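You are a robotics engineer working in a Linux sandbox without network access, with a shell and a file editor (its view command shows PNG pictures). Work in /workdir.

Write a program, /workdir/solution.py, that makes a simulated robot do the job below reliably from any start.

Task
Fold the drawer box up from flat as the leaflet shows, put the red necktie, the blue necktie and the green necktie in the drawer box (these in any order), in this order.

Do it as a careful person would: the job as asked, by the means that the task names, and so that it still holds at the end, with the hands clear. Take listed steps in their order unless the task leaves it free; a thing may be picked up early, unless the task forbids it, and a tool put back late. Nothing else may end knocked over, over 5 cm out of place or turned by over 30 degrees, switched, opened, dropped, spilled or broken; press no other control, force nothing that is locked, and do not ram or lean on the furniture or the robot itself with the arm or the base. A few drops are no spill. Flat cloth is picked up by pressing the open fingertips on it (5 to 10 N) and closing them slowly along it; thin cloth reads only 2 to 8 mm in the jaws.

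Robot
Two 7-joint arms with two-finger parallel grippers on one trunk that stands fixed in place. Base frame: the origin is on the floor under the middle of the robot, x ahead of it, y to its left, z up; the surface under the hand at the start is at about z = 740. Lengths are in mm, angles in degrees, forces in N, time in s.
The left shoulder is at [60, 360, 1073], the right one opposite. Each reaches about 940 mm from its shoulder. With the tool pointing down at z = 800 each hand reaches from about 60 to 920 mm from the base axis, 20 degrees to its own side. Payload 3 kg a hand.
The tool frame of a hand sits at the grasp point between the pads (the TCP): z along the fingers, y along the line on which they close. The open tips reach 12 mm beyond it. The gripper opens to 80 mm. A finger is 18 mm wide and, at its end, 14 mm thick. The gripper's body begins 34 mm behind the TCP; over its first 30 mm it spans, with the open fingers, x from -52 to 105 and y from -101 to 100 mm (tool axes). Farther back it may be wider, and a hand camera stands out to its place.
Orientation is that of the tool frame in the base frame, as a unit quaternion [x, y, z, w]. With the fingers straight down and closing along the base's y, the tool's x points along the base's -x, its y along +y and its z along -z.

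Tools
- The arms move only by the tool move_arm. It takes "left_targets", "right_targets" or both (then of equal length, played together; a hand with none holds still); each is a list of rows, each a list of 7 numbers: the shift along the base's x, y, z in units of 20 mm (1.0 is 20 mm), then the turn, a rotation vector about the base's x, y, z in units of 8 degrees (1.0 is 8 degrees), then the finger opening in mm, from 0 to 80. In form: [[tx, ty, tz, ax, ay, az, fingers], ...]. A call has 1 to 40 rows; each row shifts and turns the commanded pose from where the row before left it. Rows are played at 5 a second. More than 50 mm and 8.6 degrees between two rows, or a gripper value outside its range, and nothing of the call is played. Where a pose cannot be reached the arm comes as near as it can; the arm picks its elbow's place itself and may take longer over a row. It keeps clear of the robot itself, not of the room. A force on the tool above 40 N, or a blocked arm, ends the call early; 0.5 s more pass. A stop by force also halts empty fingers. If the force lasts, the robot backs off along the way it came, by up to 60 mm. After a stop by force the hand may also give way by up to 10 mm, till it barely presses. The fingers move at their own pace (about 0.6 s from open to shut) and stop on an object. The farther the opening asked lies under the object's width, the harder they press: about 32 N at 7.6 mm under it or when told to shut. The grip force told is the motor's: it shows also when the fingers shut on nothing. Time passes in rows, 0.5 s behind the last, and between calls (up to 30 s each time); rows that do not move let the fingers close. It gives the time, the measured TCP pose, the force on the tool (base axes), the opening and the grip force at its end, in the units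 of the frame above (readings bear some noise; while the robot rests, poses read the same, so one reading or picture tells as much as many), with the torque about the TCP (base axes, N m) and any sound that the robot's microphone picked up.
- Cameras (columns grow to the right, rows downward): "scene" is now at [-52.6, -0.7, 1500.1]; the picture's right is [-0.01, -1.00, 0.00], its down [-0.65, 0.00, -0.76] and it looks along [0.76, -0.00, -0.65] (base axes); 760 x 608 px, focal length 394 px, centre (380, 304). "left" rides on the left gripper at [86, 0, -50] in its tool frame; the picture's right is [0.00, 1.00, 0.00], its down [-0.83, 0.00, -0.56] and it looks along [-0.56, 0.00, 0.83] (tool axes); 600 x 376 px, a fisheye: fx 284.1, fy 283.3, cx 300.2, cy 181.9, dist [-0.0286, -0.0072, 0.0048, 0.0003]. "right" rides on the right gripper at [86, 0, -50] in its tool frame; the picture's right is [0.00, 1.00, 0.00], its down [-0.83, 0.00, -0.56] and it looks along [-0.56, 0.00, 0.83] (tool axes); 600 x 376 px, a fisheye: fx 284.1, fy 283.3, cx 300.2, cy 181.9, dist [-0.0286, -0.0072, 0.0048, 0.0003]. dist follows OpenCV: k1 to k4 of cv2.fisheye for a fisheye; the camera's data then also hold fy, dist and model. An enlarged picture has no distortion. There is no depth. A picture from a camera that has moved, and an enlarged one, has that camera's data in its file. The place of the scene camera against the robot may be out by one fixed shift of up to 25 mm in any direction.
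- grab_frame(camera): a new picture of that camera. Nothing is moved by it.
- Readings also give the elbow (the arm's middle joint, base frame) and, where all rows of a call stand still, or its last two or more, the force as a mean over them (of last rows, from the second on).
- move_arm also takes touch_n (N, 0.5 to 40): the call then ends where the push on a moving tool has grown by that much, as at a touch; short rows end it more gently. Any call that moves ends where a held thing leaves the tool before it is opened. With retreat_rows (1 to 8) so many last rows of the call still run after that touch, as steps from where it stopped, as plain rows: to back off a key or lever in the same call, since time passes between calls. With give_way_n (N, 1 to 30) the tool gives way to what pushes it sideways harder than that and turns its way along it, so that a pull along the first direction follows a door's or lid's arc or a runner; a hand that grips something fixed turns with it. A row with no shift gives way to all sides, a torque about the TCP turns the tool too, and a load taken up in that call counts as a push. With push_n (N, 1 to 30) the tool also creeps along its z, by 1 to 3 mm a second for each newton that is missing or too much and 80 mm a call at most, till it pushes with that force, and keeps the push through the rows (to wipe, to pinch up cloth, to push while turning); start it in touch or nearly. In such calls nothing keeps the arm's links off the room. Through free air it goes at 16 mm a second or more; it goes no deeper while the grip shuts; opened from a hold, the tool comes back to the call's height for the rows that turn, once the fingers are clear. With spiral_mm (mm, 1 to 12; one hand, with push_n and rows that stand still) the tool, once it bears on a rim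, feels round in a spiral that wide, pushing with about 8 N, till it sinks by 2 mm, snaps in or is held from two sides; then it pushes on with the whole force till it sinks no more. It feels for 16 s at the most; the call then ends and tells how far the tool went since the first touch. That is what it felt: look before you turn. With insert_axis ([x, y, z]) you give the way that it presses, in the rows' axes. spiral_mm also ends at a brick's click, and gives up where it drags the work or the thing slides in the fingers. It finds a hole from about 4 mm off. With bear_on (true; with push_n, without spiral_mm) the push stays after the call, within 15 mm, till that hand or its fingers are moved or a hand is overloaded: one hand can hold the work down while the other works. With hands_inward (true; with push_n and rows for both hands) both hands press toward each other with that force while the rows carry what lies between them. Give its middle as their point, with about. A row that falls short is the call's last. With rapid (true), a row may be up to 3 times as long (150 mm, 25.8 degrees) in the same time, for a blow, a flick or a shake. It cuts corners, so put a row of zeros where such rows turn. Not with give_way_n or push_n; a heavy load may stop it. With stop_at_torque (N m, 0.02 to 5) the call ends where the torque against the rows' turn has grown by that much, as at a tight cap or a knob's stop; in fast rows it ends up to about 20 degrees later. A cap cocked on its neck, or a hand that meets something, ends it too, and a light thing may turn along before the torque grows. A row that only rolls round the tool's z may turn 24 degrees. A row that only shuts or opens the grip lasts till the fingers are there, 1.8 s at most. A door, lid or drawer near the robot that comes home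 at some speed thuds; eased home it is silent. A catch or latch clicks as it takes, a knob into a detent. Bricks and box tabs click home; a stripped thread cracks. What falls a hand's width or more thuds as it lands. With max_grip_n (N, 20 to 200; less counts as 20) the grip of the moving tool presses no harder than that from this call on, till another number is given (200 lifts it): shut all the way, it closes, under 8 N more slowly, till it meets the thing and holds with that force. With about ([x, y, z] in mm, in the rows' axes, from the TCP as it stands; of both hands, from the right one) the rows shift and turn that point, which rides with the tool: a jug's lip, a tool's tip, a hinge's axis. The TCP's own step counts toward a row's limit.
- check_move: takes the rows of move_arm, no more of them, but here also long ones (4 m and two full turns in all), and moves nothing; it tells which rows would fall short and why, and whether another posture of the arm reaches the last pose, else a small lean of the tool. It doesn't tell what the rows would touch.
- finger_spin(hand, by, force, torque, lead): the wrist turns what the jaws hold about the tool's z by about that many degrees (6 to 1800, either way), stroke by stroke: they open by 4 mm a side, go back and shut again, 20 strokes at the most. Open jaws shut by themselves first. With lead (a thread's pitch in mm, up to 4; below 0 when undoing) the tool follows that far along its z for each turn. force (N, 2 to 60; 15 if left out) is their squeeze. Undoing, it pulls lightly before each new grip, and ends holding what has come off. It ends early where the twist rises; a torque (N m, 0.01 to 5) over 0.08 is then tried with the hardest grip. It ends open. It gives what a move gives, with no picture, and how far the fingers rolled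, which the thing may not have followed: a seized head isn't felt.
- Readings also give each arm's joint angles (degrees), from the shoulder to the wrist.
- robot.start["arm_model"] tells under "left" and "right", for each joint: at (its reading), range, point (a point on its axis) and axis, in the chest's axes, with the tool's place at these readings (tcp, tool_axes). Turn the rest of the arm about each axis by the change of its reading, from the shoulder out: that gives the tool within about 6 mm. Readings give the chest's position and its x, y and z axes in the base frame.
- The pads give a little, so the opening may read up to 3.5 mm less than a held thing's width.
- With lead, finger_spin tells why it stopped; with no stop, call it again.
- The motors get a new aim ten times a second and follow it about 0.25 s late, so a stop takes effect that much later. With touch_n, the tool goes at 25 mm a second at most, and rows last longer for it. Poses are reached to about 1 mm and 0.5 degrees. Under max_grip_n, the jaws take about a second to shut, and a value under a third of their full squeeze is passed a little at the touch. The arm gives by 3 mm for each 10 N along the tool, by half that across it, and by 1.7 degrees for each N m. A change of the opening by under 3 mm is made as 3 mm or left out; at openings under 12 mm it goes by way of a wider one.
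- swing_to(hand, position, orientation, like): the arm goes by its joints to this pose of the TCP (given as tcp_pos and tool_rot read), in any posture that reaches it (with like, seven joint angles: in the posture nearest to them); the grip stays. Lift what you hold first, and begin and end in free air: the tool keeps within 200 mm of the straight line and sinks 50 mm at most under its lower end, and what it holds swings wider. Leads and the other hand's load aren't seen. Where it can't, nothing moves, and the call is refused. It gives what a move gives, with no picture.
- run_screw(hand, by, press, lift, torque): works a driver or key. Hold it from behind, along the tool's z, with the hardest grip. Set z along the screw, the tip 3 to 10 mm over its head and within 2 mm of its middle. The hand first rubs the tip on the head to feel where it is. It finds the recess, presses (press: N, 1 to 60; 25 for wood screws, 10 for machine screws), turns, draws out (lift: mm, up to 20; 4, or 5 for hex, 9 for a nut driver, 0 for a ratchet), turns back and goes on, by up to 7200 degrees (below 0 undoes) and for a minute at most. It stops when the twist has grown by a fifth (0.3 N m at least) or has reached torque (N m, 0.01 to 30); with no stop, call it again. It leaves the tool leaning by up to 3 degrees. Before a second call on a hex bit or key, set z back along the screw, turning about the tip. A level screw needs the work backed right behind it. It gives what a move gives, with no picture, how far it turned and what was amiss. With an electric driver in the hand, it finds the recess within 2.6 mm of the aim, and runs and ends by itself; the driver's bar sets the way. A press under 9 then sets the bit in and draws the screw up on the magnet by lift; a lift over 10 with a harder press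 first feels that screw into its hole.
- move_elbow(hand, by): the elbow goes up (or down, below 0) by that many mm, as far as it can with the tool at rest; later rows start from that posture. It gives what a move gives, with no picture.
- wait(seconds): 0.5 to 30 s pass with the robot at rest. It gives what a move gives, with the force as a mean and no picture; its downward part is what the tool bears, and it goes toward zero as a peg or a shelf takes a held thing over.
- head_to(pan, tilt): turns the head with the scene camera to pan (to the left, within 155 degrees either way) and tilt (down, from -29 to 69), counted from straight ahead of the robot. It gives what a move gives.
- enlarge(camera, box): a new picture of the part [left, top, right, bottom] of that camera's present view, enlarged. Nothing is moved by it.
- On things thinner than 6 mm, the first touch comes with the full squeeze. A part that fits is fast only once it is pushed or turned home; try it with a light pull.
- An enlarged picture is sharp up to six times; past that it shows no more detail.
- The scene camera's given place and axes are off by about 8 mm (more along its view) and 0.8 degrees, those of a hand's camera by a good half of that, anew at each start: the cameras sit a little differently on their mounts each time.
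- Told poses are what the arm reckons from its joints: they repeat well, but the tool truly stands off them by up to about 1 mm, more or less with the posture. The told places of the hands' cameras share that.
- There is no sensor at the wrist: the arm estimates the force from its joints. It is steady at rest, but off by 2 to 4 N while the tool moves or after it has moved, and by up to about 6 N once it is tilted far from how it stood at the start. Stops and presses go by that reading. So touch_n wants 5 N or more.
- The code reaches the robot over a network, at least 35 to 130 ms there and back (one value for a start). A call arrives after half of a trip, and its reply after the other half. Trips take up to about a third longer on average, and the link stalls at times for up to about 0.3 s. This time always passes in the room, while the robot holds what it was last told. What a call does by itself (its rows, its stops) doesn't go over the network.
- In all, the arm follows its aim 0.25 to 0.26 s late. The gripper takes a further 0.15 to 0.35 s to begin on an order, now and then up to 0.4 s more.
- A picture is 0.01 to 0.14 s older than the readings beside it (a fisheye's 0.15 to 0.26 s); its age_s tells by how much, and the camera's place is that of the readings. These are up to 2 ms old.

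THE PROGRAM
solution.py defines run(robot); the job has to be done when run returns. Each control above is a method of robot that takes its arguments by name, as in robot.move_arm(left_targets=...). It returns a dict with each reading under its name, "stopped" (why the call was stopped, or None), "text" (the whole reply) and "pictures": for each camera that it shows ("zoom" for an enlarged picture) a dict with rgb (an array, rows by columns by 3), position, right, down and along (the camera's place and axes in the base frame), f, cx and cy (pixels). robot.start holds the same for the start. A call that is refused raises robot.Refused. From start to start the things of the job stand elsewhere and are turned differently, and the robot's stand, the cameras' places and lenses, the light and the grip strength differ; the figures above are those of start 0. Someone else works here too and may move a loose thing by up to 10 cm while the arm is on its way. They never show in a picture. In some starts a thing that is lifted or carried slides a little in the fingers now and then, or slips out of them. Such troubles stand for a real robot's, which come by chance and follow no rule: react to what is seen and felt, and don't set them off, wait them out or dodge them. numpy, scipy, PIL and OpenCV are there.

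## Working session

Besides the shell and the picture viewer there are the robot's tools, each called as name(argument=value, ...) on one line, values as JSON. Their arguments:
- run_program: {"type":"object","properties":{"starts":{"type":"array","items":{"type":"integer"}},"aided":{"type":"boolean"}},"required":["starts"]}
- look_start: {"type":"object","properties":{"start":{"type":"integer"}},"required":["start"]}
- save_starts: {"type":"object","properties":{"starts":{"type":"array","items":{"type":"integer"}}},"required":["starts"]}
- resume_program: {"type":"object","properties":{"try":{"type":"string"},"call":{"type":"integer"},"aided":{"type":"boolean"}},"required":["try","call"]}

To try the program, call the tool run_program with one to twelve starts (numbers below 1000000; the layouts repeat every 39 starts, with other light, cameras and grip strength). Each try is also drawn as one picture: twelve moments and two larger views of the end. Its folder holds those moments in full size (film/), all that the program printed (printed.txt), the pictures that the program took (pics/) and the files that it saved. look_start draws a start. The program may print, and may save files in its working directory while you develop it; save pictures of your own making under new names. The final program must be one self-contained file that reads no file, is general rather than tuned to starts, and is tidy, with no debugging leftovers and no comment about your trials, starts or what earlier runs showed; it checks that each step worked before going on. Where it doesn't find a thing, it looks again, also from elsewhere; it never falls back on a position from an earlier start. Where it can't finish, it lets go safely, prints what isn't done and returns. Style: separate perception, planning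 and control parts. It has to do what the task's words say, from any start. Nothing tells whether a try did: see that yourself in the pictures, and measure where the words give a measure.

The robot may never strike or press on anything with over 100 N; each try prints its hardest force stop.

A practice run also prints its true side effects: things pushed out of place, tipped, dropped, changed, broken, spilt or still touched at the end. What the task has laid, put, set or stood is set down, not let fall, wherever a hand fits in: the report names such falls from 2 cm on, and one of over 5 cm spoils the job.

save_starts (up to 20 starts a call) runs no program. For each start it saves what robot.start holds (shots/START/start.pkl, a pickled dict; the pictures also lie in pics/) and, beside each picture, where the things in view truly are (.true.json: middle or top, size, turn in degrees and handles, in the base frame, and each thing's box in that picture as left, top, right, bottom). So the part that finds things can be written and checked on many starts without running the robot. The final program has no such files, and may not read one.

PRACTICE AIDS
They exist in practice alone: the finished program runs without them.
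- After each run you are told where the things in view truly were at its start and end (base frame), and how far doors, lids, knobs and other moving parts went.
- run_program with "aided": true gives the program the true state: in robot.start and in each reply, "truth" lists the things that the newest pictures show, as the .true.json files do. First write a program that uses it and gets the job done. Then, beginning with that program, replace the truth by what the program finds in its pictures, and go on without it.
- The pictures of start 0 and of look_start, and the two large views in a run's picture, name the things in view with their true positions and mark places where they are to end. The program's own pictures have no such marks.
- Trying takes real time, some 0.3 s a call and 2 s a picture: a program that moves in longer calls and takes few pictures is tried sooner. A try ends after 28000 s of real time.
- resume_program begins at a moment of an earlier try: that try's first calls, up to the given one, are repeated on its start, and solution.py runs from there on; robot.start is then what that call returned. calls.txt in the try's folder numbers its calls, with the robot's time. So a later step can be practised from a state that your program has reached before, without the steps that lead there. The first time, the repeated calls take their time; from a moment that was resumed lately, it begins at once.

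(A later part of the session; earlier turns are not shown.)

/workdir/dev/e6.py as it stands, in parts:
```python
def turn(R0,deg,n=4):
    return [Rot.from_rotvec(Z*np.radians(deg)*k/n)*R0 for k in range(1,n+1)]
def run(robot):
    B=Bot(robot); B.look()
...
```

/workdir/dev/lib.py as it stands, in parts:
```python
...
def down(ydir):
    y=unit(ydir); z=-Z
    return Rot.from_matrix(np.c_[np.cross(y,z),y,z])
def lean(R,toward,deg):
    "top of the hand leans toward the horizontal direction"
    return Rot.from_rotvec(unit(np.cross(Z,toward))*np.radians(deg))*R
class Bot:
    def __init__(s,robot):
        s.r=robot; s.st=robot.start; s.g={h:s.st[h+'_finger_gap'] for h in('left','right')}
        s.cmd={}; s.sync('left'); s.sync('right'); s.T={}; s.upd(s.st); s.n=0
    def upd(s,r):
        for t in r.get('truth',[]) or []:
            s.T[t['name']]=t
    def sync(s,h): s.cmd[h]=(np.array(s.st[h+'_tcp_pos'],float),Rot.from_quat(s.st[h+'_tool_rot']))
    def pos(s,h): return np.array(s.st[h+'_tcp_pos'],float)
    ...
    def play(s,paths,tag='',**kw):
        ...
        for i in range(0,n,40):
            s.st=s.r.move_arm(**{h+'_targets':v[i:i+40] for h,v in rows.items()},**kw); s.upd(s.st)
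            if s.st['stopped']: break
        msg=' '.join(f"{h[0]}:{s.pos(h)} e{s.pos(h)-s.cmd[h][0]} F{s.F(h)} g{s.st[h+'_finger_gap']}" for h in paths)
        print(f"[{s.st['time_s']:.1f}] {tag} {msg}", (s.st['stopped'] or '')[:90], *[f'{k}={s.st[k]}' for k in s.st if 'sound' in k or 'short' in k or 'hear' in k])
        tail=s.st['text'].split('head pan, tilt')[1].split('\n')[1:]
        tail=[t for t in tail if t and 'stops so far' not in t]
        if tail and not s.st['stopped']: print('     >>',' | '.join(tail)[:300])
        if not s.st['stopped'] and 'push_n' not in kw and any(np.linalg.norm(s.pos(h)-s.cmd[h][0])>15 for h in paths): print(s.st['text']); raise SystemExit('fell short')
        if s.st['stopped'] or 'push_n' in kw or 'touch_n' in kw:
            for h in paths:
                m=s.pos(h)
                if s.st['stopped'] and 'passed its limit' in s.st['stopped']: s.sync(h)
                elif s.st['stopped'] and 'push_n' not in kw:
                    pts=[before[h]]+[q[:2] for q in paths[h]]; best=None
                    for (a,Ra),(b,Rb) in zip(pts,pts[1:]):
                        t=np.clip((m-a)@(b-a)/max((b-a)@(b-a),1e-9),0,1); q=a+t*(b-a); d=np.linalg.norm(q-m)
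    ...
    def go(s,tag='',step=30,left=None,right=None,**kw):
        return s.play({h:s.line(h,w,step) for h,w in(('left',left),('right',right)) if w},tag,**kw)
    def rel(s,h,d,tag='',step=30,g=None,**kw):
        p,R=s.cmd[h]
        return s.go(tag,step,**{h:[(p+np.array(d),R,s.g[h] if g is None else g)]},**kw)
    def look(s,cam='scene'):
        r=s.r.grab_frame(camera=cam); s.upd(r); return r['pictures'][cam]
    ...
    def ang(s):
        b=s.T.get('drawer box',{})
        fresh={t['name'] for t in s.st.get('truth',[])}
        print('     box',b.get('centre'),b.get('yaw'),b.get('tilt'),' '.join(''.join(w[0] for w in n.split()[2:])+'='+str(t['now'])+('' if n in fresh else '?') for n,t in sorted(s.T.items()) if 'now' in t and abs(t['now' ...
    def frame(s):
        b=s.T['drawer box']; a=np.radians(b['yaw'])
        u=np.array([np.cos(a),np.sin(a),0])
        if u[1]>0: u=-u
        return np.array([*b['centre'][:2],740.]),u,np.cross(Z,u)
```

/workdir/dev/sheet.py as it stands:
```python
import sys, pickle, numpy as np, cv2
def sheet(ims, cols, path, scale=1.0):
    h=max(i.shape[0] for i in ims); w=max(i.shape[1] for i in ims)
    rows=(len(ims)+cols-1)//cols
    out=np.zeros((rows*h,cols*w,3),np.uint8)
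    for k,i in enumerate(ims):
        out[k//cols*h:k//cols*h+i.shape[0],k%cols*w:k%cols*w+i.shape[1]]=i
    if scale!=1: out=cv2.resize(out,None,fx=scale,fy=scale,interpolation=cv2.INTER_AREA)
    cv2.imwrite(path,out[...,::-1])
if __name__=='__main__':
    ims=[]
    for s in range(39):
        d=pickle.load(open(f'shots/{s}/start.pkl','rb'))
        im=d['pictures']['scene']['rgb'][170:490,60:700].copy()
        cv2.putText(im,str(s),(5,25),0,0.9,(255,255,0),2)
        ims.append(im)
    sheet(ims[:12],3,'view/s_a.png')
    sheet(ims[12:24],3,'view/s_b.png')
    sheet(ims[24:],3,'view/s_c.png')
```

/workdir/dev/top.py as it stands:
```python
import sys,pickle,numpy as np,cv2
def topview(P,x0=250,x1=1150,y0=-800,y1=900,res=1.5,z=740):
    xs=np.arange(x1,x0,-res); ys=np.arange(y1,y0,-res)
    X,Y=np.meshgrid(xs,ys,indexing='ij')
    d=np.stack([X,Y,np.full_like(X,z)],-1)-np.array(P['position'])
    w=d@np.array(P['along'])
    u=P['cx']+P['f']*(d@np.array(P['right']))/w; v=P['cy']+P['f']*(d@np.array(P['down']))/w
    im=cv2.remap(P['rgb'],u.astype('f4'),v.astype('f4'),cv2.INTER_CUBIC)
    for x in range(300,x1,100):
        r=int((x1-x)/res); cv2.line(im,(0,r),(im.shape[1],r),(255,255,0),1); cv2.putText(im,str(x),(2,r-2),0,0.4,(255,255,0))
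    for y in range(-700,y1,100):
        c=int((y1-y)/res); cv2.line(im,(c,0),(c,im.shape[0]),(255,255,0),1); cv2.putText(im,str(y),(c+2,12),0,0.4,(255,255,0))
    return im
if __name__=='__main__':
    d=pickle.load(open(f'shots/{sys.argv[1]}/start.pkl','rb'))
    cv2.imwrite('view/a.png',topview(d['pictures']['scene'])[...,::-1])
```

resume_program(try="022_start37", call=36, aided=true)

```text
start 37: the program ran to its end; ended at 149 s after 27 calls; force stops 4, the hardest at 70 N; side effects: tie box is still touched; tie box back is still touched; picture: runs/023_start37/film.png
truly, at the start (base frame, mm): drawer box middle [597.0, 146.0, 741.0], turned -87.0 degrees; necktie middle [628.0, -219.0, 776.0], turned -173.0 degrees; drawer box inside top [601.0, 146.0, 743.0], turned -87.0 degrees; necktie middle [537.0, -230.0, 776.0], turned -103.0 degrees; necktie middle [446.0, -240.0, 776.0], turned -33.0 degrees; necktie board middle [537.0, -230.0, 744.0], turned 97.0 degrees; drawer box leaflet middle [876.0, 241.0, 873.0], turned -77.0 degrees; drawer box left back ear middle [691.0, 308.0, 741.0], turned to 0.0 degrees (shut 90.0, open 0.0); drawer box back wall middle [700.0, 151.0, 741.0], turned to 0.0 degrees (shut 90.0, open 0.0); drawer box left outer wall middle [589.0, 306.0, 741.0], turned to 0.0 degrees (shut 90.0, open 0.0); drawer box left wall top middle [587.0, 340.0, 741.0], turned to 0.0 degrees (shut 90.0, open 0.0); drawer box right inner wall middle [608.0, -83.0, 741.0], turned to 0.0 degrees (shut 90.0, open 0.0); drawer box right front ear middle [503.0, -16.0, 741.0], turned to 0.0 degrees (shut 90.0, open 0.0); drawer box left inner wall middle [586.0, 375.0, 741.0], turned to 0.0 degrees (shut 90.0, open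 0.0); drawer box right wall top middle [606.0, -49.0, 741.0], turned to 0.0 degrees (shut 90.0, open 0.0); drawer box left front ear middle [487.0, 298.0, 741.0], turned to 0.0 degrees (shut 90.0, open 0.0)
truly, at the end (base frame, mm): drawer box middle [509.0, 147.0, 741.0], turned -82.0 degrees; necktie middle [628.0, -219.0, 776.0], turned -173.0 degrees; drawer box inside top [513.0, 148.0, 743.0], turned -82.0 degrees; necktie middle [537.0, -230.0, 776.0], turned -103.0 degrees; necktie middle [446.0, -240.0, 776.0], turned -33.0 degrees; drawer box left back ear middle [588.0, 317.0, 742.0], turned to 0.0 degrees (shut 90.0, open 0.0); drawer box back wall middle [611.0, 162.0, 742.0], turned to 0.6 degrees (shut 90.0, open 0.0); drawer box front wall middle [433.0, 137.0, 773.0], turned to 81.3 degrees (shut 90.0, open 0.0); drawer box left outer wall middle [486.0, 306.0, 742.0], turned to 0.1 degrees (shut 90.0, open 0.0); drawer box left wall top middle [482.0, 340.0, 742.0], turned to -0.0 degrees (shut 90.0, open 0.0); small folded red t-shirt middle [520.0, 258.0, 611.0], turned -89.0 degrees; drawer box right front ear middle [455.0, -19.0, 771.0], turned to -0.9 degrees (shut 90.0, open 0.0); drawer box left inner wall middle [477.0, 374.0, 742.0], turned to 0.0 degrees (shut 90.0, open 0.0); drawer box left front ear middle [411.0, 293.0, 771.0], turned to -0.9 degrees (shut 90.0, open 0.0); small folded teal t-shirt middle [524.0, 251.0, 590.0], turned -91.0 degrees; drawer box right outer wall middle [531.0, -11.0, 742.0], turned to 0.0 degrees (shut 90.0, open 0.0)
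truly, parts that move: drawer box left back ear turns from 90 (shut) to 0 (open) degrees: 0 at the start, 0 to 0.8 on the way, 0 at the end; drawer box back wall turns from 90 (shut) to 0 (open) degrees: 0 at the start, 0 to 4.2 on the way, 0.6 at the end; drawer box left outer wall turns from 90 (shut) to 0 (open) degrees: 0 at the start, 0 to 0.7 on the way, 0.1 at the end; drawer box left wall top turns from 90 (shut) to 0 (open) degrees: 0 at the start, 0 to 0 on the way, -0 at the end; drawer box right inner wall turns from 90 (shut) to 0 (open) degrees: 0 at the start, 0 to 0 on the way, 0 at the end; drawer box right front ear turns from 90 (shut) to 0 (open) degrees: 0 at the start, -7.3 to 0 on the way, -0.9 at the end; drawer box left inner wall turns from 90 (shut) to 0 (open) degrees: 0 at the start, 0 to 0 on the way, 0 at the end; drawer box right wall top turns from 90 (shut) to 0 (open) degrees: 0 at the start, 0 to 0 on the way, 0 at the end
near l:[560.4 235.6 755.5] e[-2.   1.  -2.5] F[0.1 1.4 1.2] g59.9 stopped in row 4 (left hand): the force on the tool passed its limit at 70 N (the readings
[92.5] bear l:[560.5 235.5 755.2] e[ 0.1 -0.1 -0.3] F[-7.4  3.3 19.7] g59.9 
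[94.6] fold 80 r:[361.6  99.  794.7] e[-0.8  0.   0.1] F[-4.5 -1.6 -3.6] g59.9 
     box [457.0, 144.0, 746.0] -87.0 4 bw=3.5 fw=73.3 low=0.6 row=0.7
[95.8] fold 95 r:[375.2  99.8 796. ] e[-0.7  0.1  0.4] F[-0.8 -2.4  1.6] g59.9 
     box [458.0, 144.0, 747.0] -87.0 4 bw=4.2 fw=90.2 low=0.7 row=0.7
[96.9] fold 110 r:[388.9 100.7 793.9] e[-0.3  0.3  0.9] F[-2.8 -0.9  1.9] g59.9 
     box [458.0, 143.0, 742.0] -87.0 1 bw=0.7 fw=108.3 low=0.7 row=0.7
[98.0] fold 125 r:[400.1 101.7 788.8] e[-1.3  0.7  1.7] F[-3.1  0.1  2.3] g59.9 
     box [459.0, 143.0, 742.0] -87.0 0 fw=121.7 low=0.7 row=0.7
[99.6] fold 140 r:[419.9 102.2 791.3] e[-4.5 -0.   0.4] F[-10.3  -3.6   0.2] g59.6 
     box [462.0, 142.0, 746.0] -86.0 4 bw=3.5 fw=136.4 lfe=-1.7 rfe=-1.7
[100.5] fold 150 r:[423.3 102.3 784.6] e[-6.5 -0.2  1. ] F[-11.6  -5.7   1.7] g59.2 
     box [465.0, 142.0, 742.0] -86.0 0 fw=139.2 lfe=-4.8 rfe=-4.8
[105.3] back r:[341.7  98.5 785.5] e[-0.2  0.6  0.1] F[-0.8 -2.7 -2. ] g59.9 
     box [464.0, 142.0, 742.0] -86.0 0 fw=75.0 lfe=-1.0 rfe=-1.0
[110.5] fold 160 r:[425.7 101.9 779.4] e[-8.2 -0.8  3.9] F[-17.8 -13.5  10.9] g58.1 
     box [469.0, 140.0, 741.0] -84.0 0 fw=141.3 lfe=-7.3 rfe=-7.3
[111.6] fold 170 r:[428.1 102.4 780.7] e[-8.4 -0.5 13.8] F[-3.5 -5.2  7.6] g59.9 stopped in row 2 (right hand): the force on the tool passed its limit at 42 N (the reading
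     box [473.0, 141.0, 741.0] -84.0 0 fw=138.4 lfe=-5.7 rfe=-5.7
[112.8] fold 180 r:[433.4 106.6 780.4] e[-4.1  3.7 22.6] F[-3.7 -1.9  6.6] g59.9 stopped in row 4 (right hand): the force on the tool passed its limit at 50 N (the reading
     box [479.0, 145.0, 741.0] -84.0 0 fw=138.3 lfe=-6.4 rfe=-6.4
[114.2] back r:[436.7 107.4 780.4] e[94.8  9.5 -5. ] F[-2.4 -2.7  5.1] g59.9 stopped in row 5 (right hand): the force on the tool passed its limit at 42 N (the reading
     box [483.0, 146.0, 741.0] -84.0 0 fw=138.0 lfe=-5.0 rfe=-5.0
     box [483.0, 146.0, 741.0] -84.0 0 fw=138.0 lfe=-5.0 rfe=-5.0
[132.8] fold r:[437.5 103.3 764.8] e[0.3 0.4 2.4] F[-1.4 -1.3 11.1] g59.9 
     box [503.0, 147.0, 741.0] -83.0 0 fw=134.4 lfe=-0.9 rfe=-0.9
[149.1] back r:[341.3  97.5 781.7] e[-0.6 -0.4 -3.7] F[-0.5 -1.4 -2.1] g59.9 
     box [509.0, 147.0, 741.0] -82.0 0 bw=0.6 fw=81.3 lfe=-0.9 rfe=-0.9
```

```bash
cd /workdir && head -c 700 runs/023_start37/printed.txt
```

```text
[66.8] back r:[331.9  97.5 775.8] e[-0.2  0.1 -0.1] F[ 0.9 -0.7 -2.6] g59.9 
     box [457.0, 144.0, 741.0] -87.0 0 bw=1.3 fw=61.8
     box [457.0, 144.0, 741.0] -87.0 0 bw=1.3 fw=61.8
     box [457.0, 144.0, 741.0] -87.0 0 bw=1.3 fw=61.8
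[88.8]  l:[484.9 230.4 760.5] e[-2.8  0.2 -9.7] F[ 1.3  0.3 -3.6] g59.9 
[90.3] near l:[560.4 235.6 755.5] e[-2.   1.  -2.5] F[0.1 1.4 1.2] g59.9 stopped in row 4 (left hand): the force on the tool passed its limit at 70 N (the readings
[92.5] bear l:[560.5 235.5 755.2] e[ 0.1 -0.1 -0.3] F[-7.4  3.3 19.7] g59.9 
[94.6] fold 80 r:[361.6  99.  794.7] e[-0.8  0.   0.1] F[-4.5 -1.6 -3.6] g59.9 
     box [457.0, 144.0, 746.0] -87.0 4 bw=3.5 fw=73.3 low=0.6 row=0
```

```bash
cd /workdir && python - <<'EOF'
s=open('dev/lib.py').read()
s=s.replace("    def look(s,","""    def off(s,h,dz=30,g=None):
        p,R=s.cmd[h]; s.cmd[h]=(p,R); s.lax=True
        s.rel(h,[0,0,dz],'off',g=g); s.lax=False; s.sync(h)
    def look(s,""")
s=s.replace("if not s.st['stopped'] and 'push_n' not in kw and any(","if not s.st['stopped'] and not getattr(s,'lax',0) and 'push_n' not in kw and any(")
s=s.replace("class Bot:","def turn(R0,deg,n=4):\n    return [Rot.from_rotvec(Z*np.radians(deg)*k/n)*R0 for k in range(1,n+1)]\nclass Bot:")
open('dev/lib.py','w').write(s)
EOF
cat > dev/e7.py <<'EOF'
def run(robot):
    B=Bot(robot); B.look()
    c,u,v=B.frame(); H=c-v*71.5+Z*1.5+u*20
    R=lean(down(u),-v,45)
    def pose(th,r=50):
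        t=np.radians(th); w=-v*np.cos(t)+Z*np.sin(t); n=v*np.sin(t)+Z*np.cos(t)
        q=H+w*r-n*1.5
        return q-R.apply([9,0,12]),R,60
    B.go(f'back',step=8,right=[pose(a,52) for a in (60,50)]); B.ang()
    ph=c-u*85+v*100+Z*15
    B.off('left'); B.go('near',left=[(ph+Z*15,down(u),60),(ph+Z*3,down(u),60)])
    B.play({'left':[B.cmd['left']+(60,)]*8},'bear',push_n=20,bear_on=True)
    for th,w in ((130,0),(130,0),(130,0),(130,5),(130,20),(130,60),(138,0),(138,20)):
        B.go(f'fold {th}',step=12,right=[pose(a,52) for a in np.linspace(60,th,8)]); B.ang()
        for k in range(0,w,20): robot.wait(seconds=min(20,w-k))
        B.go(f'back after {w}',step=12,right=[pose(a,52) for a in np.linspace(th-8,55,8)]); B.ang()
    robot.wait(seconds=30); B.look(); B.ang()
EOF
cat dev/lib.py dev/e7.py > solution.py
```

```text
(no output)
```

resume_program(try="022_start37", call=36, aided=true)

```text
start 37: the program ran to its end; ended at 244 s after 29 calls; force stops 1, the hardest at 40 N; side effects: tie box is still touched; picture: runs/024_start37/film.png
truly, at the start (base frame, mm): drawer box middle [597.0, 146.0, 741.0], turned -87.0 degrees; necktie middle [628.0, -219.0, 776.0], turned -173.0 degrees; drawer box inside top [601.0, 146.0, 743.0], turned -87.0 degrees; necktie middle [537.0, -230.0, 776.0], turned -103.0 degrees; necktie middle [446.0, -240.0, 776.0], turned -33.0 degrees; necktie board middle [537.0, -230.0, 744.0], turned 97.0 degrees; drawer box leaflet middle [876.0, 241.0, 873.0], turned -77.0 degrees; drawer box left back ear middle [691.0, 308.0, 741.0], turned to 0.0 degrees (shut 90.0, open 0.0); drawer box back wall middle [700.0, 151.0, 741.0], turned to 0.0 degrees (shut 90.0, open 0.0); drawer box left outer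 wall middle [589.0, 306.0, 741.0], turned to 0.0 degrees (shut 90.0, open 0.0); drawer box left wall top middle [587.0, 340.0, 741.0], turned to 0.0 degrees (shut 90.0, open 0.0); drawer box right inner wall middle [608.0, -83.0, 741.0], turned to 0.0 degrees (shut 90.0, open 0.0); drawer box right front ear middle [503.0, -16.0, 741.0], turned to 0.0 degrees (shut 90.0, open 0.0); drawer box left inner wall middle [586.0, 375.0, 741.0], turned to 0.0 degrees (shut 90.0, open 0.0); drawer box right wall top middle [606.0, -49.0, 741.0], turned to 0.0 degrees (shut 90.0, open 0.0); drawer box left front ear middle [487.0, 298.0, 741.0], turned to 0.0 degrees (shut 90.0, open 0.0)
truly, at the end (base frame, mm): drawer box middle [518.0, 138.0, 741.0], turned -86.0 degrees; necktie middle [628.0, -219.0, 776.0], turned -173.0 degrees; drawer box inside top [522.0, 138.0, 743.0], turned -86.0 degrees; necktie middle [537.0, -230.0, 776.0], turned -103.0 degrees; necktie middle [446.0, -240.0, 776.0], turned -33.0 degrees; drawer box left outer wall middle [506.0, 298.0, 742.0], turned to 0.0 degrees (shut 90.0, open 0.0); drawer box left back ear middle [608.0, 302.0, 742.0], turned to -0.0 degrees (shut 90.0, open 0.0); drawer box front wall middle [431.0, 132.0, 769.0], turned to 61.7 degrees (shut 90.0, open 0.0); drawer box left wall top middle [504.0, 333.0, 742.0], turned to 0.0 degrees (shut 90.0, open 0.0); drawer box back wall middle [621.0, 146.0, 742.0], turned to 0.4 degrees (shut 90.0, open 0.0); drawer box left inner wall middle [501.0, 367.0, 742.0], turned to -0.0 degrees (shut 90.0, open 0.0); drawer box left front ear middle [421.0, 289.0, 768.0], turned to -0.0 degrees (shut 90.0, open 0.0); small folded red t-shirt middle [520.0, 258.0, 611.0], turned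 -89.0 degrees; drawer box right front ear middle [443.0, -25.0, 768.0], turned to -0.0 degrees (shut 90.0, open 0.0); drawer box right outer wall middle [529.0, -21.0, 742.0], turned to 0.0 degrees (shut 90.0, open 0.0); drawer box right back ear middle [630.0, -11.0, 742.0], turned to 0.0 degrees (shut 90.0, open 0.0)
truly, parts that move: drawer box left back ear turns from 90 (shut) to 0 (open) degrees: 0 at the start, 0 to 0.1 on the way, -0 at the end; drawer box back wall turns from 90 (shut) to 0 (open) degrees: 0 at the start, 0 to 1.3 on the way, 0.4 at the end; drawer box left outer wall turns from 90 (shut) to 0 (open) degrees: 0 at the start, 0 to 0.5 on the way, 0 at the end; drawer box left wall top turns from 90 (shut) to 0 (open) degrees: 0 at the start, 0 to 0 on the way, 0 at the end; drawer box right inner wall turns from 90 (shut) to 0 (open) degrees: 0 at the start, 0 to 0 on the way, 0 at the end; drawer box right front ear turns from 90 (shut) to 0 (open) degrees: 0 at the start, 0 to 0 on the way, -0 at the end; drawer box left inner wall turns from 90 (shut) to 0 (open) degrees: 0 at the start, 0 to 0 on the way, -0 at the end; drawer box right wall top turns from 90 (shut) to 0 (open) degrees: 0 at the start, 0 to 0 on the way, 0 at the end
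57.0, 144.0, 741.0] -87.0 0 bw=1.3 fw=61.8
[67.6] off l:[485.1 230.6 775.6] e[-2.6  0.4 -9.6] F[-0.7  1.1 -1.7] g59.9 
[69.7] near l:[551.9 234.7 758. ] e[-0.5  0.6  0. ] F[-1.9 -1.  -0.7] g59.9 
[70.6] bear l:[551.7 234.6 755.4] e[-0.7  0.5 -2.6] F[-0.8  0.5 -0.6] g59.9 stopped in row 2 (left hand): the force on the tool passed its limit at 40 N (the readings
[72.7] fold 130 r:[404.3 120.7 783.8] e[ 0.3 -0.5 -0.6] F[-1.5 -2.1 -2. ] g59.9 
     box [509.0, 138.0, 742.0] -85.0 0 fw=68.2
[74.9] back after 0 r:[341.  117.6 785. ] e[ 0.2 -0.3 -0.4] F[-1.5 -1.5 -1.9] g59.9 
     box [509.0, 138.0, 741.0] -85.0 0 fw=61.7
[77.0] fold 130 r:[404.4 120.7 783.5] e[ 0.4 -0.5 -0.9] F[-1.2 -1.7 -2.3] g59.9 
     box [515.0, 138.0, 741.0] -86.0 0 fw=61.8
[79.2] back after 0 r:[341.1 117.8 784.5] e[ 0.3 -0.1 -0.9] F[-2.2 -2.4 -0.6] g59.9 
     box [515.0, 138.0, 741.0] -86.0 0 fw=61.8
[81.3] fold 130 r:[404.2 121.2 783.9] e[ 0.2  0.  -0.5] F[ 0.3 -2.  -2.5] g59.9 
     box [515.0, 138.0, 741.0] -86.0 0 fw=61.8
[83.5] back after 0 r:[340.6 118.4 785.4] e[-0.2  0.5  0. ] F[ 0.3 -2.6 -0.2] g59.9 
     box [515.0, 138.0, 741.0] -86.0 0 fw=61.8
[85.6] fold 130 r:[404.  121.3 783.6] e[-0.   0.1 -0.8] F[-0.2 -3.1  1.8] g59.9 
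     box [515.0, 138.0, 741.0] -86.0 0 fw=61.7
[93.3] back after 5 r:[340.9 117.6 785. ] e[ 0.1 -0.3 -0.4] F[-0.6 -2.  -1.5] g59.9 
     box [515.0, 138.0, 741.0] -86.0 0 fw=61.7
[95.5] fold 130 r:[404.4 121.8 783.7] e[ 0.4  0.6 -0.7] F[ 0.4 -1.1 -0.1] g59.9 
     box [515.0, 138.0, 741.0] -86.0 0 fw=61.7
[118.2] back after 20 r:[341.4 117.8 784.5] e[ 0.6 -0.1 -0.9] F[-1.3 -1.8 -1.4] g59.9 
     box [515.0, 138.0, 741.0] -86.0 0 fw=61.7
[120.3] fold 130 r:[404.5 121.3 783.2] e[ 0.5  0.1 -1.2] F[-0.8 -1.1 -2.4] g59.9 
     box [515.0, 138.0, 741.0] -86.0 0 fw=61.7
[184.2] back after 60 r:[341.5 118.1 784.8] e[ 0.7  0.2 -0.6] F[ 0.5 -2.1 -0.1] g59.9 
     box [515.0, 138.0, 741.0] -86.0 0 fw=61.7
[186.4] fold 138 r:[410.1 121.6 778.5] e[ 0.7  0.1 -1. ] F[-1.5 -0.6  0.2] g59.9 
     box [517.0, 138.0, 741.0] -86.0 0 fw=62.1
[188.5] back after 0 r:[340.5 118.  785.1] e[-0.3  0.1 -0.3] F[-1.5 -0.5 -2.4] g59.9 
     box [517.0, 138.0, 741.0] -86.0 0 fw=61.7
[190.7] fold 138 r:[410.  121.6 779.1] e[ 0.6  0.1 -0.4] F[-0.6 -0.7  0.6] g59.9 
     box [518.0, 138.0, 741.0] -86.0 0 fw=61.8
[213.4] back after 20 r:[341.4 118.7 784.2] e[ 0.6  0.8 -1.2] F[-0.7 -0.7 -0.7] g59.9 
     box [518.0, 138.0, 741.0] -86.0 0 fw=61.7
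     box [518.0, 138.0, 741.0] -86.0 0 fw=61.7
```

```bash
cd /workdir && python - <<'EOF'
s=open('dev/lib.py').read()
s=s.replace("    def look(s,","""    def bear(s,h,f=16):
        s.play({h:[s.cmd[h]+(s.g[h],)]*5},'press',push_n=6)
        s.play({h:[s.cmd[h]+(s.g[h],)]*5},'bear',push_n=f,bear_on=True)
        if s.st['stopped']: raise SystemExit('bear failed')
    def look(s,""")
open('dev/lib.py','w').write(s)
s=open('dev/e7.py').read()
s=s.replace("B.play({'left':[B.cmd['left']+(60,)]*8},'bear',push_n=20,bear_on=True)","B.bear('left',20)")
open('dev/e7.py','w').write(s)
EOF
cat dev/lib.py dev/e7.py > solution.py
```

```text
(no output)
```

resume_program(try="022_start37", call=36, aided=true)

```text
start 37: the program ran to its end; ended at 246 s after 30 calls; force stops 0; side effects: tie box back is still touched; tie box left back ear is still touched; picture: runs/025_start37/film.png
truly, at the start (base frame, mm): drawer box middle [597.0, 146.0, 741.0], turned -87.0 degrees; necktie middle [628.0, -219.0, 776.0], turned -173.0 degrees; drawer box inside top [601.0, 146.0, 743.0], turned -87.0 degrees; necktie middle [537.0, -230.0, 776.0], turned -103.0 degrees; necktie middle [446.0, -240.0, 776.0], turned -33.0 degrees; necktie board middle [537.0, -230.0, 744.0], turned 97.0 degrees; drawer box leaflet middle [876.0, 241.0, 873.0], turned -77.0 degrees; drawer box left back ear middle [691.0, 308.0, 741.0], turned to 0.0 degrees (shut 90.0, open 0.0); drawer box back wall middle [700.0, 151.0, 741.0], turned to 0.0 degrees (shut 90.0, open 0.0); drawer box left outer wall middle [589.0, 306.0, 741.0], turned to 0.0 degrees (shut 90.0, open 0.0); drawer box left wall top middle [587.0, 340.0, 741.0], turned to 0.0 degrees (shut 90.0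, open 0.0); drawer box right inner wall middle [608.0, -83.0, 741.0], turned to 0.0 degrees (shut 90.0, open 0.0); drawer box right front ear middle [503.0, -16.0, 741.0], turned to 0.0 degrees (shut 90.0, open 0.0); drawer box left inner wall middle [586.0, 375.0, 741.0], turned to 0.0 degrees (shut 90.0, open 0.0); drawer box right wall top middle [606.0, -49.0, 741.0], turned to 0.0 degrees (shut 90.0, open 0.0); drawer box left front ear middle [487.0, 298.0, 741.0], turned to 0.0 degrees (shut 90.0, open 0.0)
truly, at the end (base frame, mm): drawer box middle [459.0, 143.0, 742.0], turned -87.0 degrees; necktie middle [628.0, -219.0, 776.0], turned -173.0 degrees; drawer box inside top [463.0, 143.0, 743.0], turned -87.0 degrees; necktie middle [537.0, -230.0, 776.0], turned -103.0 degrees; necktie middle [446.0, -240.0, 776.0], turned -33.0 degrees; drawer box front wall middle [383.0, 139.0, 773.0], turned to 80.1 degrees (shut 90.0, open 0.0); drawer box left back ear middle [553.0, 306.0, 742.0], turned to 0.0 degrees (shut 90.0, open 0.0); drawer box back wall middle [563.0, 149.0, 741.0], turned to -0.0 degrees (shut 90.0, open 0.0); drawer box left outer wall middle [451.0, 303.0, 742.0], turned to 0.0 degrees (shut 90.0, open 0.0); drawer box right front ear middle [391.0, -18.0, 771.0], turned to -0.9 degrees (shut 90.0, open 0.0); drawer box left wall top middle [449.0, 338.0, 742.0], turned to -0.0 degrees (shut 90.0, open 0.0); small folded red t-shirt middle [520.0, 258.0, 611.0], turned -89.0 degrees; drawer box left inner wall middle [447.0, 372.0, 742.0], turned to -0.0 degrees (shut 90.0, open 0.0); drawer box left front ear middle [374.0, 296.0, 771.0], turned to -0.9 degrees (shut 90.0, open 0.0); drawer box right outer wall middle [468.0, -17.0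, 742.0], turned to 0.0 degrees (shut 90.0, open 0.0); drawer box right wall top middle [470.0, -51.0, 742.0], turned to -0.0 degrees (shut 90.0, open 0.0)
truly, parts that move: drawer box left back ear turns from 90 (shut) to 0 (open) degrees: 0 at the start, 0 to 0 on the way, 0 at the end; drawer box back wall turns from 90 (shut) to 0 (open) degrees: 0 at the start, 0 to 1.3 on the way, -0 at the end; drawer box left outer wall turns from 90 (shut) to 0 (open) degrees: 0 at the start, 0 to 0.5 on the way, 0 at the end; drawer box left wall top turns from 90 (shut) to 0 (open) degrees: 0 at the start, 0 to 0 on the way, -0 at the end; drawer box right inner wall turns from 90 (shut) to 0 (open) degrees: 0 at the start, 0 to 0 on the way, 0 at the end; drawer box right front ear turns from 90 (shut) to 0 (open) degrees: 0 at the start, -0.9 to 0 on the way, -0.9 at the end; drawer box left inner wall turns from 90 (shut) to 0 (open) degrees: 0 at the start, 0 to 0 on the way, -0 at the end; drawer box right wall top turns from 90 (shut) to 0 (open) degrees: 0 at the start, 0 to 0 on the way, -0 at the end
 774.9] e[ -2.6   0.3 -10.3] F[-0.9  1.5 -1.8] g59.9 
[69.7] near l:[552.  234.9 759. ] e[-0.4  0.8  1. ] F[-2.6 -0.8 -0.8] g59.9 
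[71.2] press l:[551.9 234.9 755.3] e[-0.5  0.8 -2.7] F[-3.   1.4  6.5] g59.9 
[72.8] bear l:[552.  234.8 755.2] e[-0.4  0.7 -0.1] F[-7.9  2.5 19.2] g59.9 
[74.9] fold 130 r:[402.6 121.7 785.8] e[-1.4  0.5  1.4] F[-6.2 -3.7 -0.6] g59.9 
     box [458.0, 143.0, 742.0] -87.0 0 fw=127.1
[77.1] back after 0 r:[340.8 117.3 785.3] e[-0.  -0.6 -0.1] F[-0.5 -1.3 -2.1] g59.9 
     box [458.0, 143.0, 742.0] -87.0 0 fw=65.2
[79.2] fold 130 r:[402.8 121.8 785.9] e[-1.2  0.6  1.5] F[-4.9 -2.4  2.7] g59.9 
     box [458.0, 143.0, 742.0] -87.0 0 fw=127.1
[81.4] back after 0 r:[340.7 118.2 785.5] e[-0.1  0.3  0.1] F[ 2.1 -3.5 -2.5] g59.9 
     box [458.0, 143.0, 742.0] -87.0 0 fw=67.5
[83.5] fold 130 r:[403.3 122.2 785.7] e[-0.7  1.   1.3] F[-2.7 -1.9  2.1] g59.9 
     box [459.0, 143.0, 742.0] -87.0 0 fw=127.4
[85.8] back after 0 r:[340.8 118.2 785.3] e[-0.   0.3 -0.1] F[ 0.3 -2.  -1.2] g59.9 
     box [459.0, 143.0, 742.0] -87.0 0 fw=69.2
[88.0] fold 130 r:[403.3 122.  785.4] e[-0.7  0.8  1. ] F[-3.3 -2.9  0.6] g59.9 
     box [459.0, 143.0, 742.0] -87.0 0 fw=127.8
[95.7] back after 5 r:[340.9 117.8 784.9] e[ 0.1 -0.1 -0.5] F[ 0.8 -3.5  0. ] g59.9 
     box [459.0, 143.0, 742.0] -87.0 0 fw=74.8
[97.8] fold 130 r:[403.3 121.4 785.4] e[-0.7  0.2  1. ] F[-3.5 -2.2  2.8] g59.9 
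     box [459.0, 143.0, 742.0] -87.0 0 fw=127.7
[120.5] back after 20 r:[340.9 118.3 785.6] e[0.1 0.4 0.2] F[ 0.6 -2.1 -1.2] g59.9 
     box [459.0, 143.0, 742.0] -87.0 0 fw=75.6
[122.7] fold 130 r:[403.5 121.7 784.8] e[-0.5  0.5  0.4] F[-3.9 -3.4  2.4] g59.9 
     box [459.0, 143.0, 742.0] -87.0 0 fw=127.8
[186.5] back after 60 r:[340.1 118.1 785.5] e[-0.7  0.2  0.1] F[-0.5 -0.8 -2.2] g59.9 
     box [459.0, 143.0, 742.0] -87.0 0 fw=75.7
[188.6] fold 138 r:[408.5 121.7 780.8] e[-0.9  0.2  1.3] F[-6.3 -1.8  2.3] g59.9 
     box [459.0, 143.0, 741.0] -87.0 0 fw=134.8
[190.8] back after 0 r:[340.6 118.5 785.2] e[-0.2  0.6 -0.2] F[-0.2 -1.5 -2.4] g59.9 
     box [459.0, 143.0, 742.0] -87.0 0 fw=76.9 lfe=-0.7 rfe=-0.7
[192.9] fold 138 r:[408.3 122.8 780.7] e[-1.1  1.3  1.2] F[-3.6 -2.1  1.6] g59.9 
     box [459.0, 143.0, 741.0] -87.0 0 fw=135.0 lfe=-0.8 rfe=-0.8
[215.7] back after 20 r:[340.7 118.4 784.9] e[-0.1  0.5 -0.5] F[ 0.9 -3.7 -1.7] g59.9 
     box [459.0, 143.0, 742.0] -87.0 0 fw=80.1 lfe=-0.9 rfe=-0.9
     box [459.0, 143.0, 742.0] -87.0 0 fw=80.1 lfe=-0.9 rfe=-0.9
```

```bash
cd /workdir && cat > dev/tab.py <<'EOF'
import json,glob,pickle,numpy as np,cv2,sys
sys.path.insert(0,'dev')
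from top import topview
from sheet import sheet
ims=[]
for s in range(39):
    T={}
    ties=[]
    for f in sorted(glob.glob(f'shots/{s}/pics/*.true.json')):
        for t in json.load(open(f))['things']:
            T[t['name']]=t
    b=T.get('drawer box'); bo=T.get('necktie board'); lf=T.get('drawer box leaflet')
    f=lambda t:'-' if t is None else f"({t['centre'][0]:.0f},{t['centre'][1]:.0f},{t['centre'][2]:.0f}) {(t['yaw']+180)%180-90:+.0f}"
    print(s,'box',f(b),b and b['size'],'board',f(bo),'leaf',f(lf))
    d=pickle.load(open(f'shots/{s}/start.pkl','rb'))
    im=topview(d['pictures']['scene'],x0=250,x1=1000,y0=-600,y1=900,res=3.5)
    cv2.putText(im,str(s),(30,45),0,0.9,(255,0,0),2); ims.append(im)
sheet(ims[:20],4,'view/a.png'); sheet(ims[20:],4,'view/b.png')
EOF
python dev/tab.py
```

```text
0 box (639,278,741) +17 [256.0, 143.0, 3.0] board (628,-152,744) -23 leaf -
1 box (663,196,741) -17 [256.0, 143.0, 3.0] board (584,-202,744) -64 leaf (946,235,873) -1
2 box (693,310,741) -22 [256.0, 143.0, 3.0] board (673,-144,744) -51 leaf -
3 box (658,298,741) +13 [256.0, 143.0, 3.0] board (626,-145,744) +3 leaf -
4 box (707,253,741) -1 [256.0, 143.0, 3.0] board (703,-174,744) -57 leaf -
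5 box (698,373,741) -1 [256.0, 143.0, 3.0] board - leaf -
6 box (619,266,741) +1 [256.0, 143.0, 3.0] board (579,-194,744) +7 leaf -
7 box (603,176,741) +12 [256.0, 143.0, 3.0] board (548,-257,744) -89 leaf -
8 box (691,213,741) +12 [256.0, 143.0, 3.0] board (659,-279,744) +6 leaf -
9 box (724,208,741) -7 [256.0, 143.0, 3.0] board (655,-124,744) +3 leaf -
10 box (542,216,741) +5 [256.0, 143.0, 3.0] board (575,-233,744) +73 leaf -
11 box (706,303,741) -20 [256.0, 143.0, 3.0] board (679,-146,744) -74 leaf -
12 box (726,313,741) +19 [256.0, 143.0, 3.0] board (721,-120,744) -50 leaf -
13 box (604,362,741) +16 [256.0, 143.0, 3.0] board (570,-81,744) +10 leaf -
14 box (703,120,741) +1 [256.0, 143.0, 3.0] board (739,-314,744) +70 leaf -
15 box (704,213,741) +10 [256.0, 143.0, 3.0] board (644,-179,744) -54 leaf -
16 box (559,384,741) -2 [256.0, 143.0, 3.0] board (538,-90,744) -61 leaf -
17 box (623,260,741) -8 [256.0, 143.0, 3.0] board (603,-184,744) -41 leaf -
18 box (702,306,741) +15 [256.0, 143.0, 3.0] board (698,-161,744) -7 leaf -
19 box (681,227,741) +8 [256.0, 143.0, 3.0] board (577,-220,744) -69 leaf -
20 box (646,211,741) -9 [256.0, 143.0, 3.0] board (679,-246,744) +62 leaf -
21 box (543,206,741) +3 [256.0, 143.0, 3.0] board (561,-242,744) -75 leaf -
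22 box (550,138,741) -14 [256.0, 143.0, 3.0] board (555,-236,744) +12 leaf -
23 box (543,139,741) -32 [256.0, 143.0, 3.0] board (525,-235,744) +72 leaf (856,241,873) +6
24 box (708,341,741) -4 [256.0, 143.0, 3.0] board - leaf -
25 box (613,362,741) -3 [256.0, 143.0, 3.0] board (577,-104,744) +75 leaf -
26 box (669,128,741) -34 [256.0, 143.0, 3.0] board (635,-304,744) +16 leaf -
27 box (641,282,741) +16 [256.0, 143.0, 3.0] board (600,-100,744) +0 leaf -
28 box (589,200,741) -17 [256.0, 143.0, 3.0] board (585,-258,744) +61 leaf (895,257,873) +18
29 box (644,349,741) -35 [256.0, 143.0, 3.0] board (661,-92,744) +46 leaf -
30 box (657,259,741) -8 [256.0, 143.0, 3.0] board (639,-168,744) +38 leaf -
31 box (613,390,741) -3 [256.0, 143.0, 3.0] board (620,-98,744) +49 leaf -
32 box (594,266,741) -31 [256.0, 143.0, 3.0] board (536,-174,744) +59 leaf -
33 box (599,168,741) -8 [256.0, 143.0, 3.0] board (543,-273,744) -31 leaf -
34 box (655,303,741) -9 [256.0, 143.0, 3.0] board (660,-163,744) +87 leaf -
35 box (598,282,741) -34 [256.0, 143.0, 3.0] board (568,-166,744) +36 leaf -
36 box (714,327,741) +9 [256.0, 143.0, 3.0] board (708,-88,744) -79 leaf -
37 box (597,146,741) +3 [256.0, 143.0, 3.0] board (537,-230,744) +7 leaf (876,241,873) +13
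38 box (712,377,741) +16 [256.0, 143.0, 3.0] board - leaf -
```

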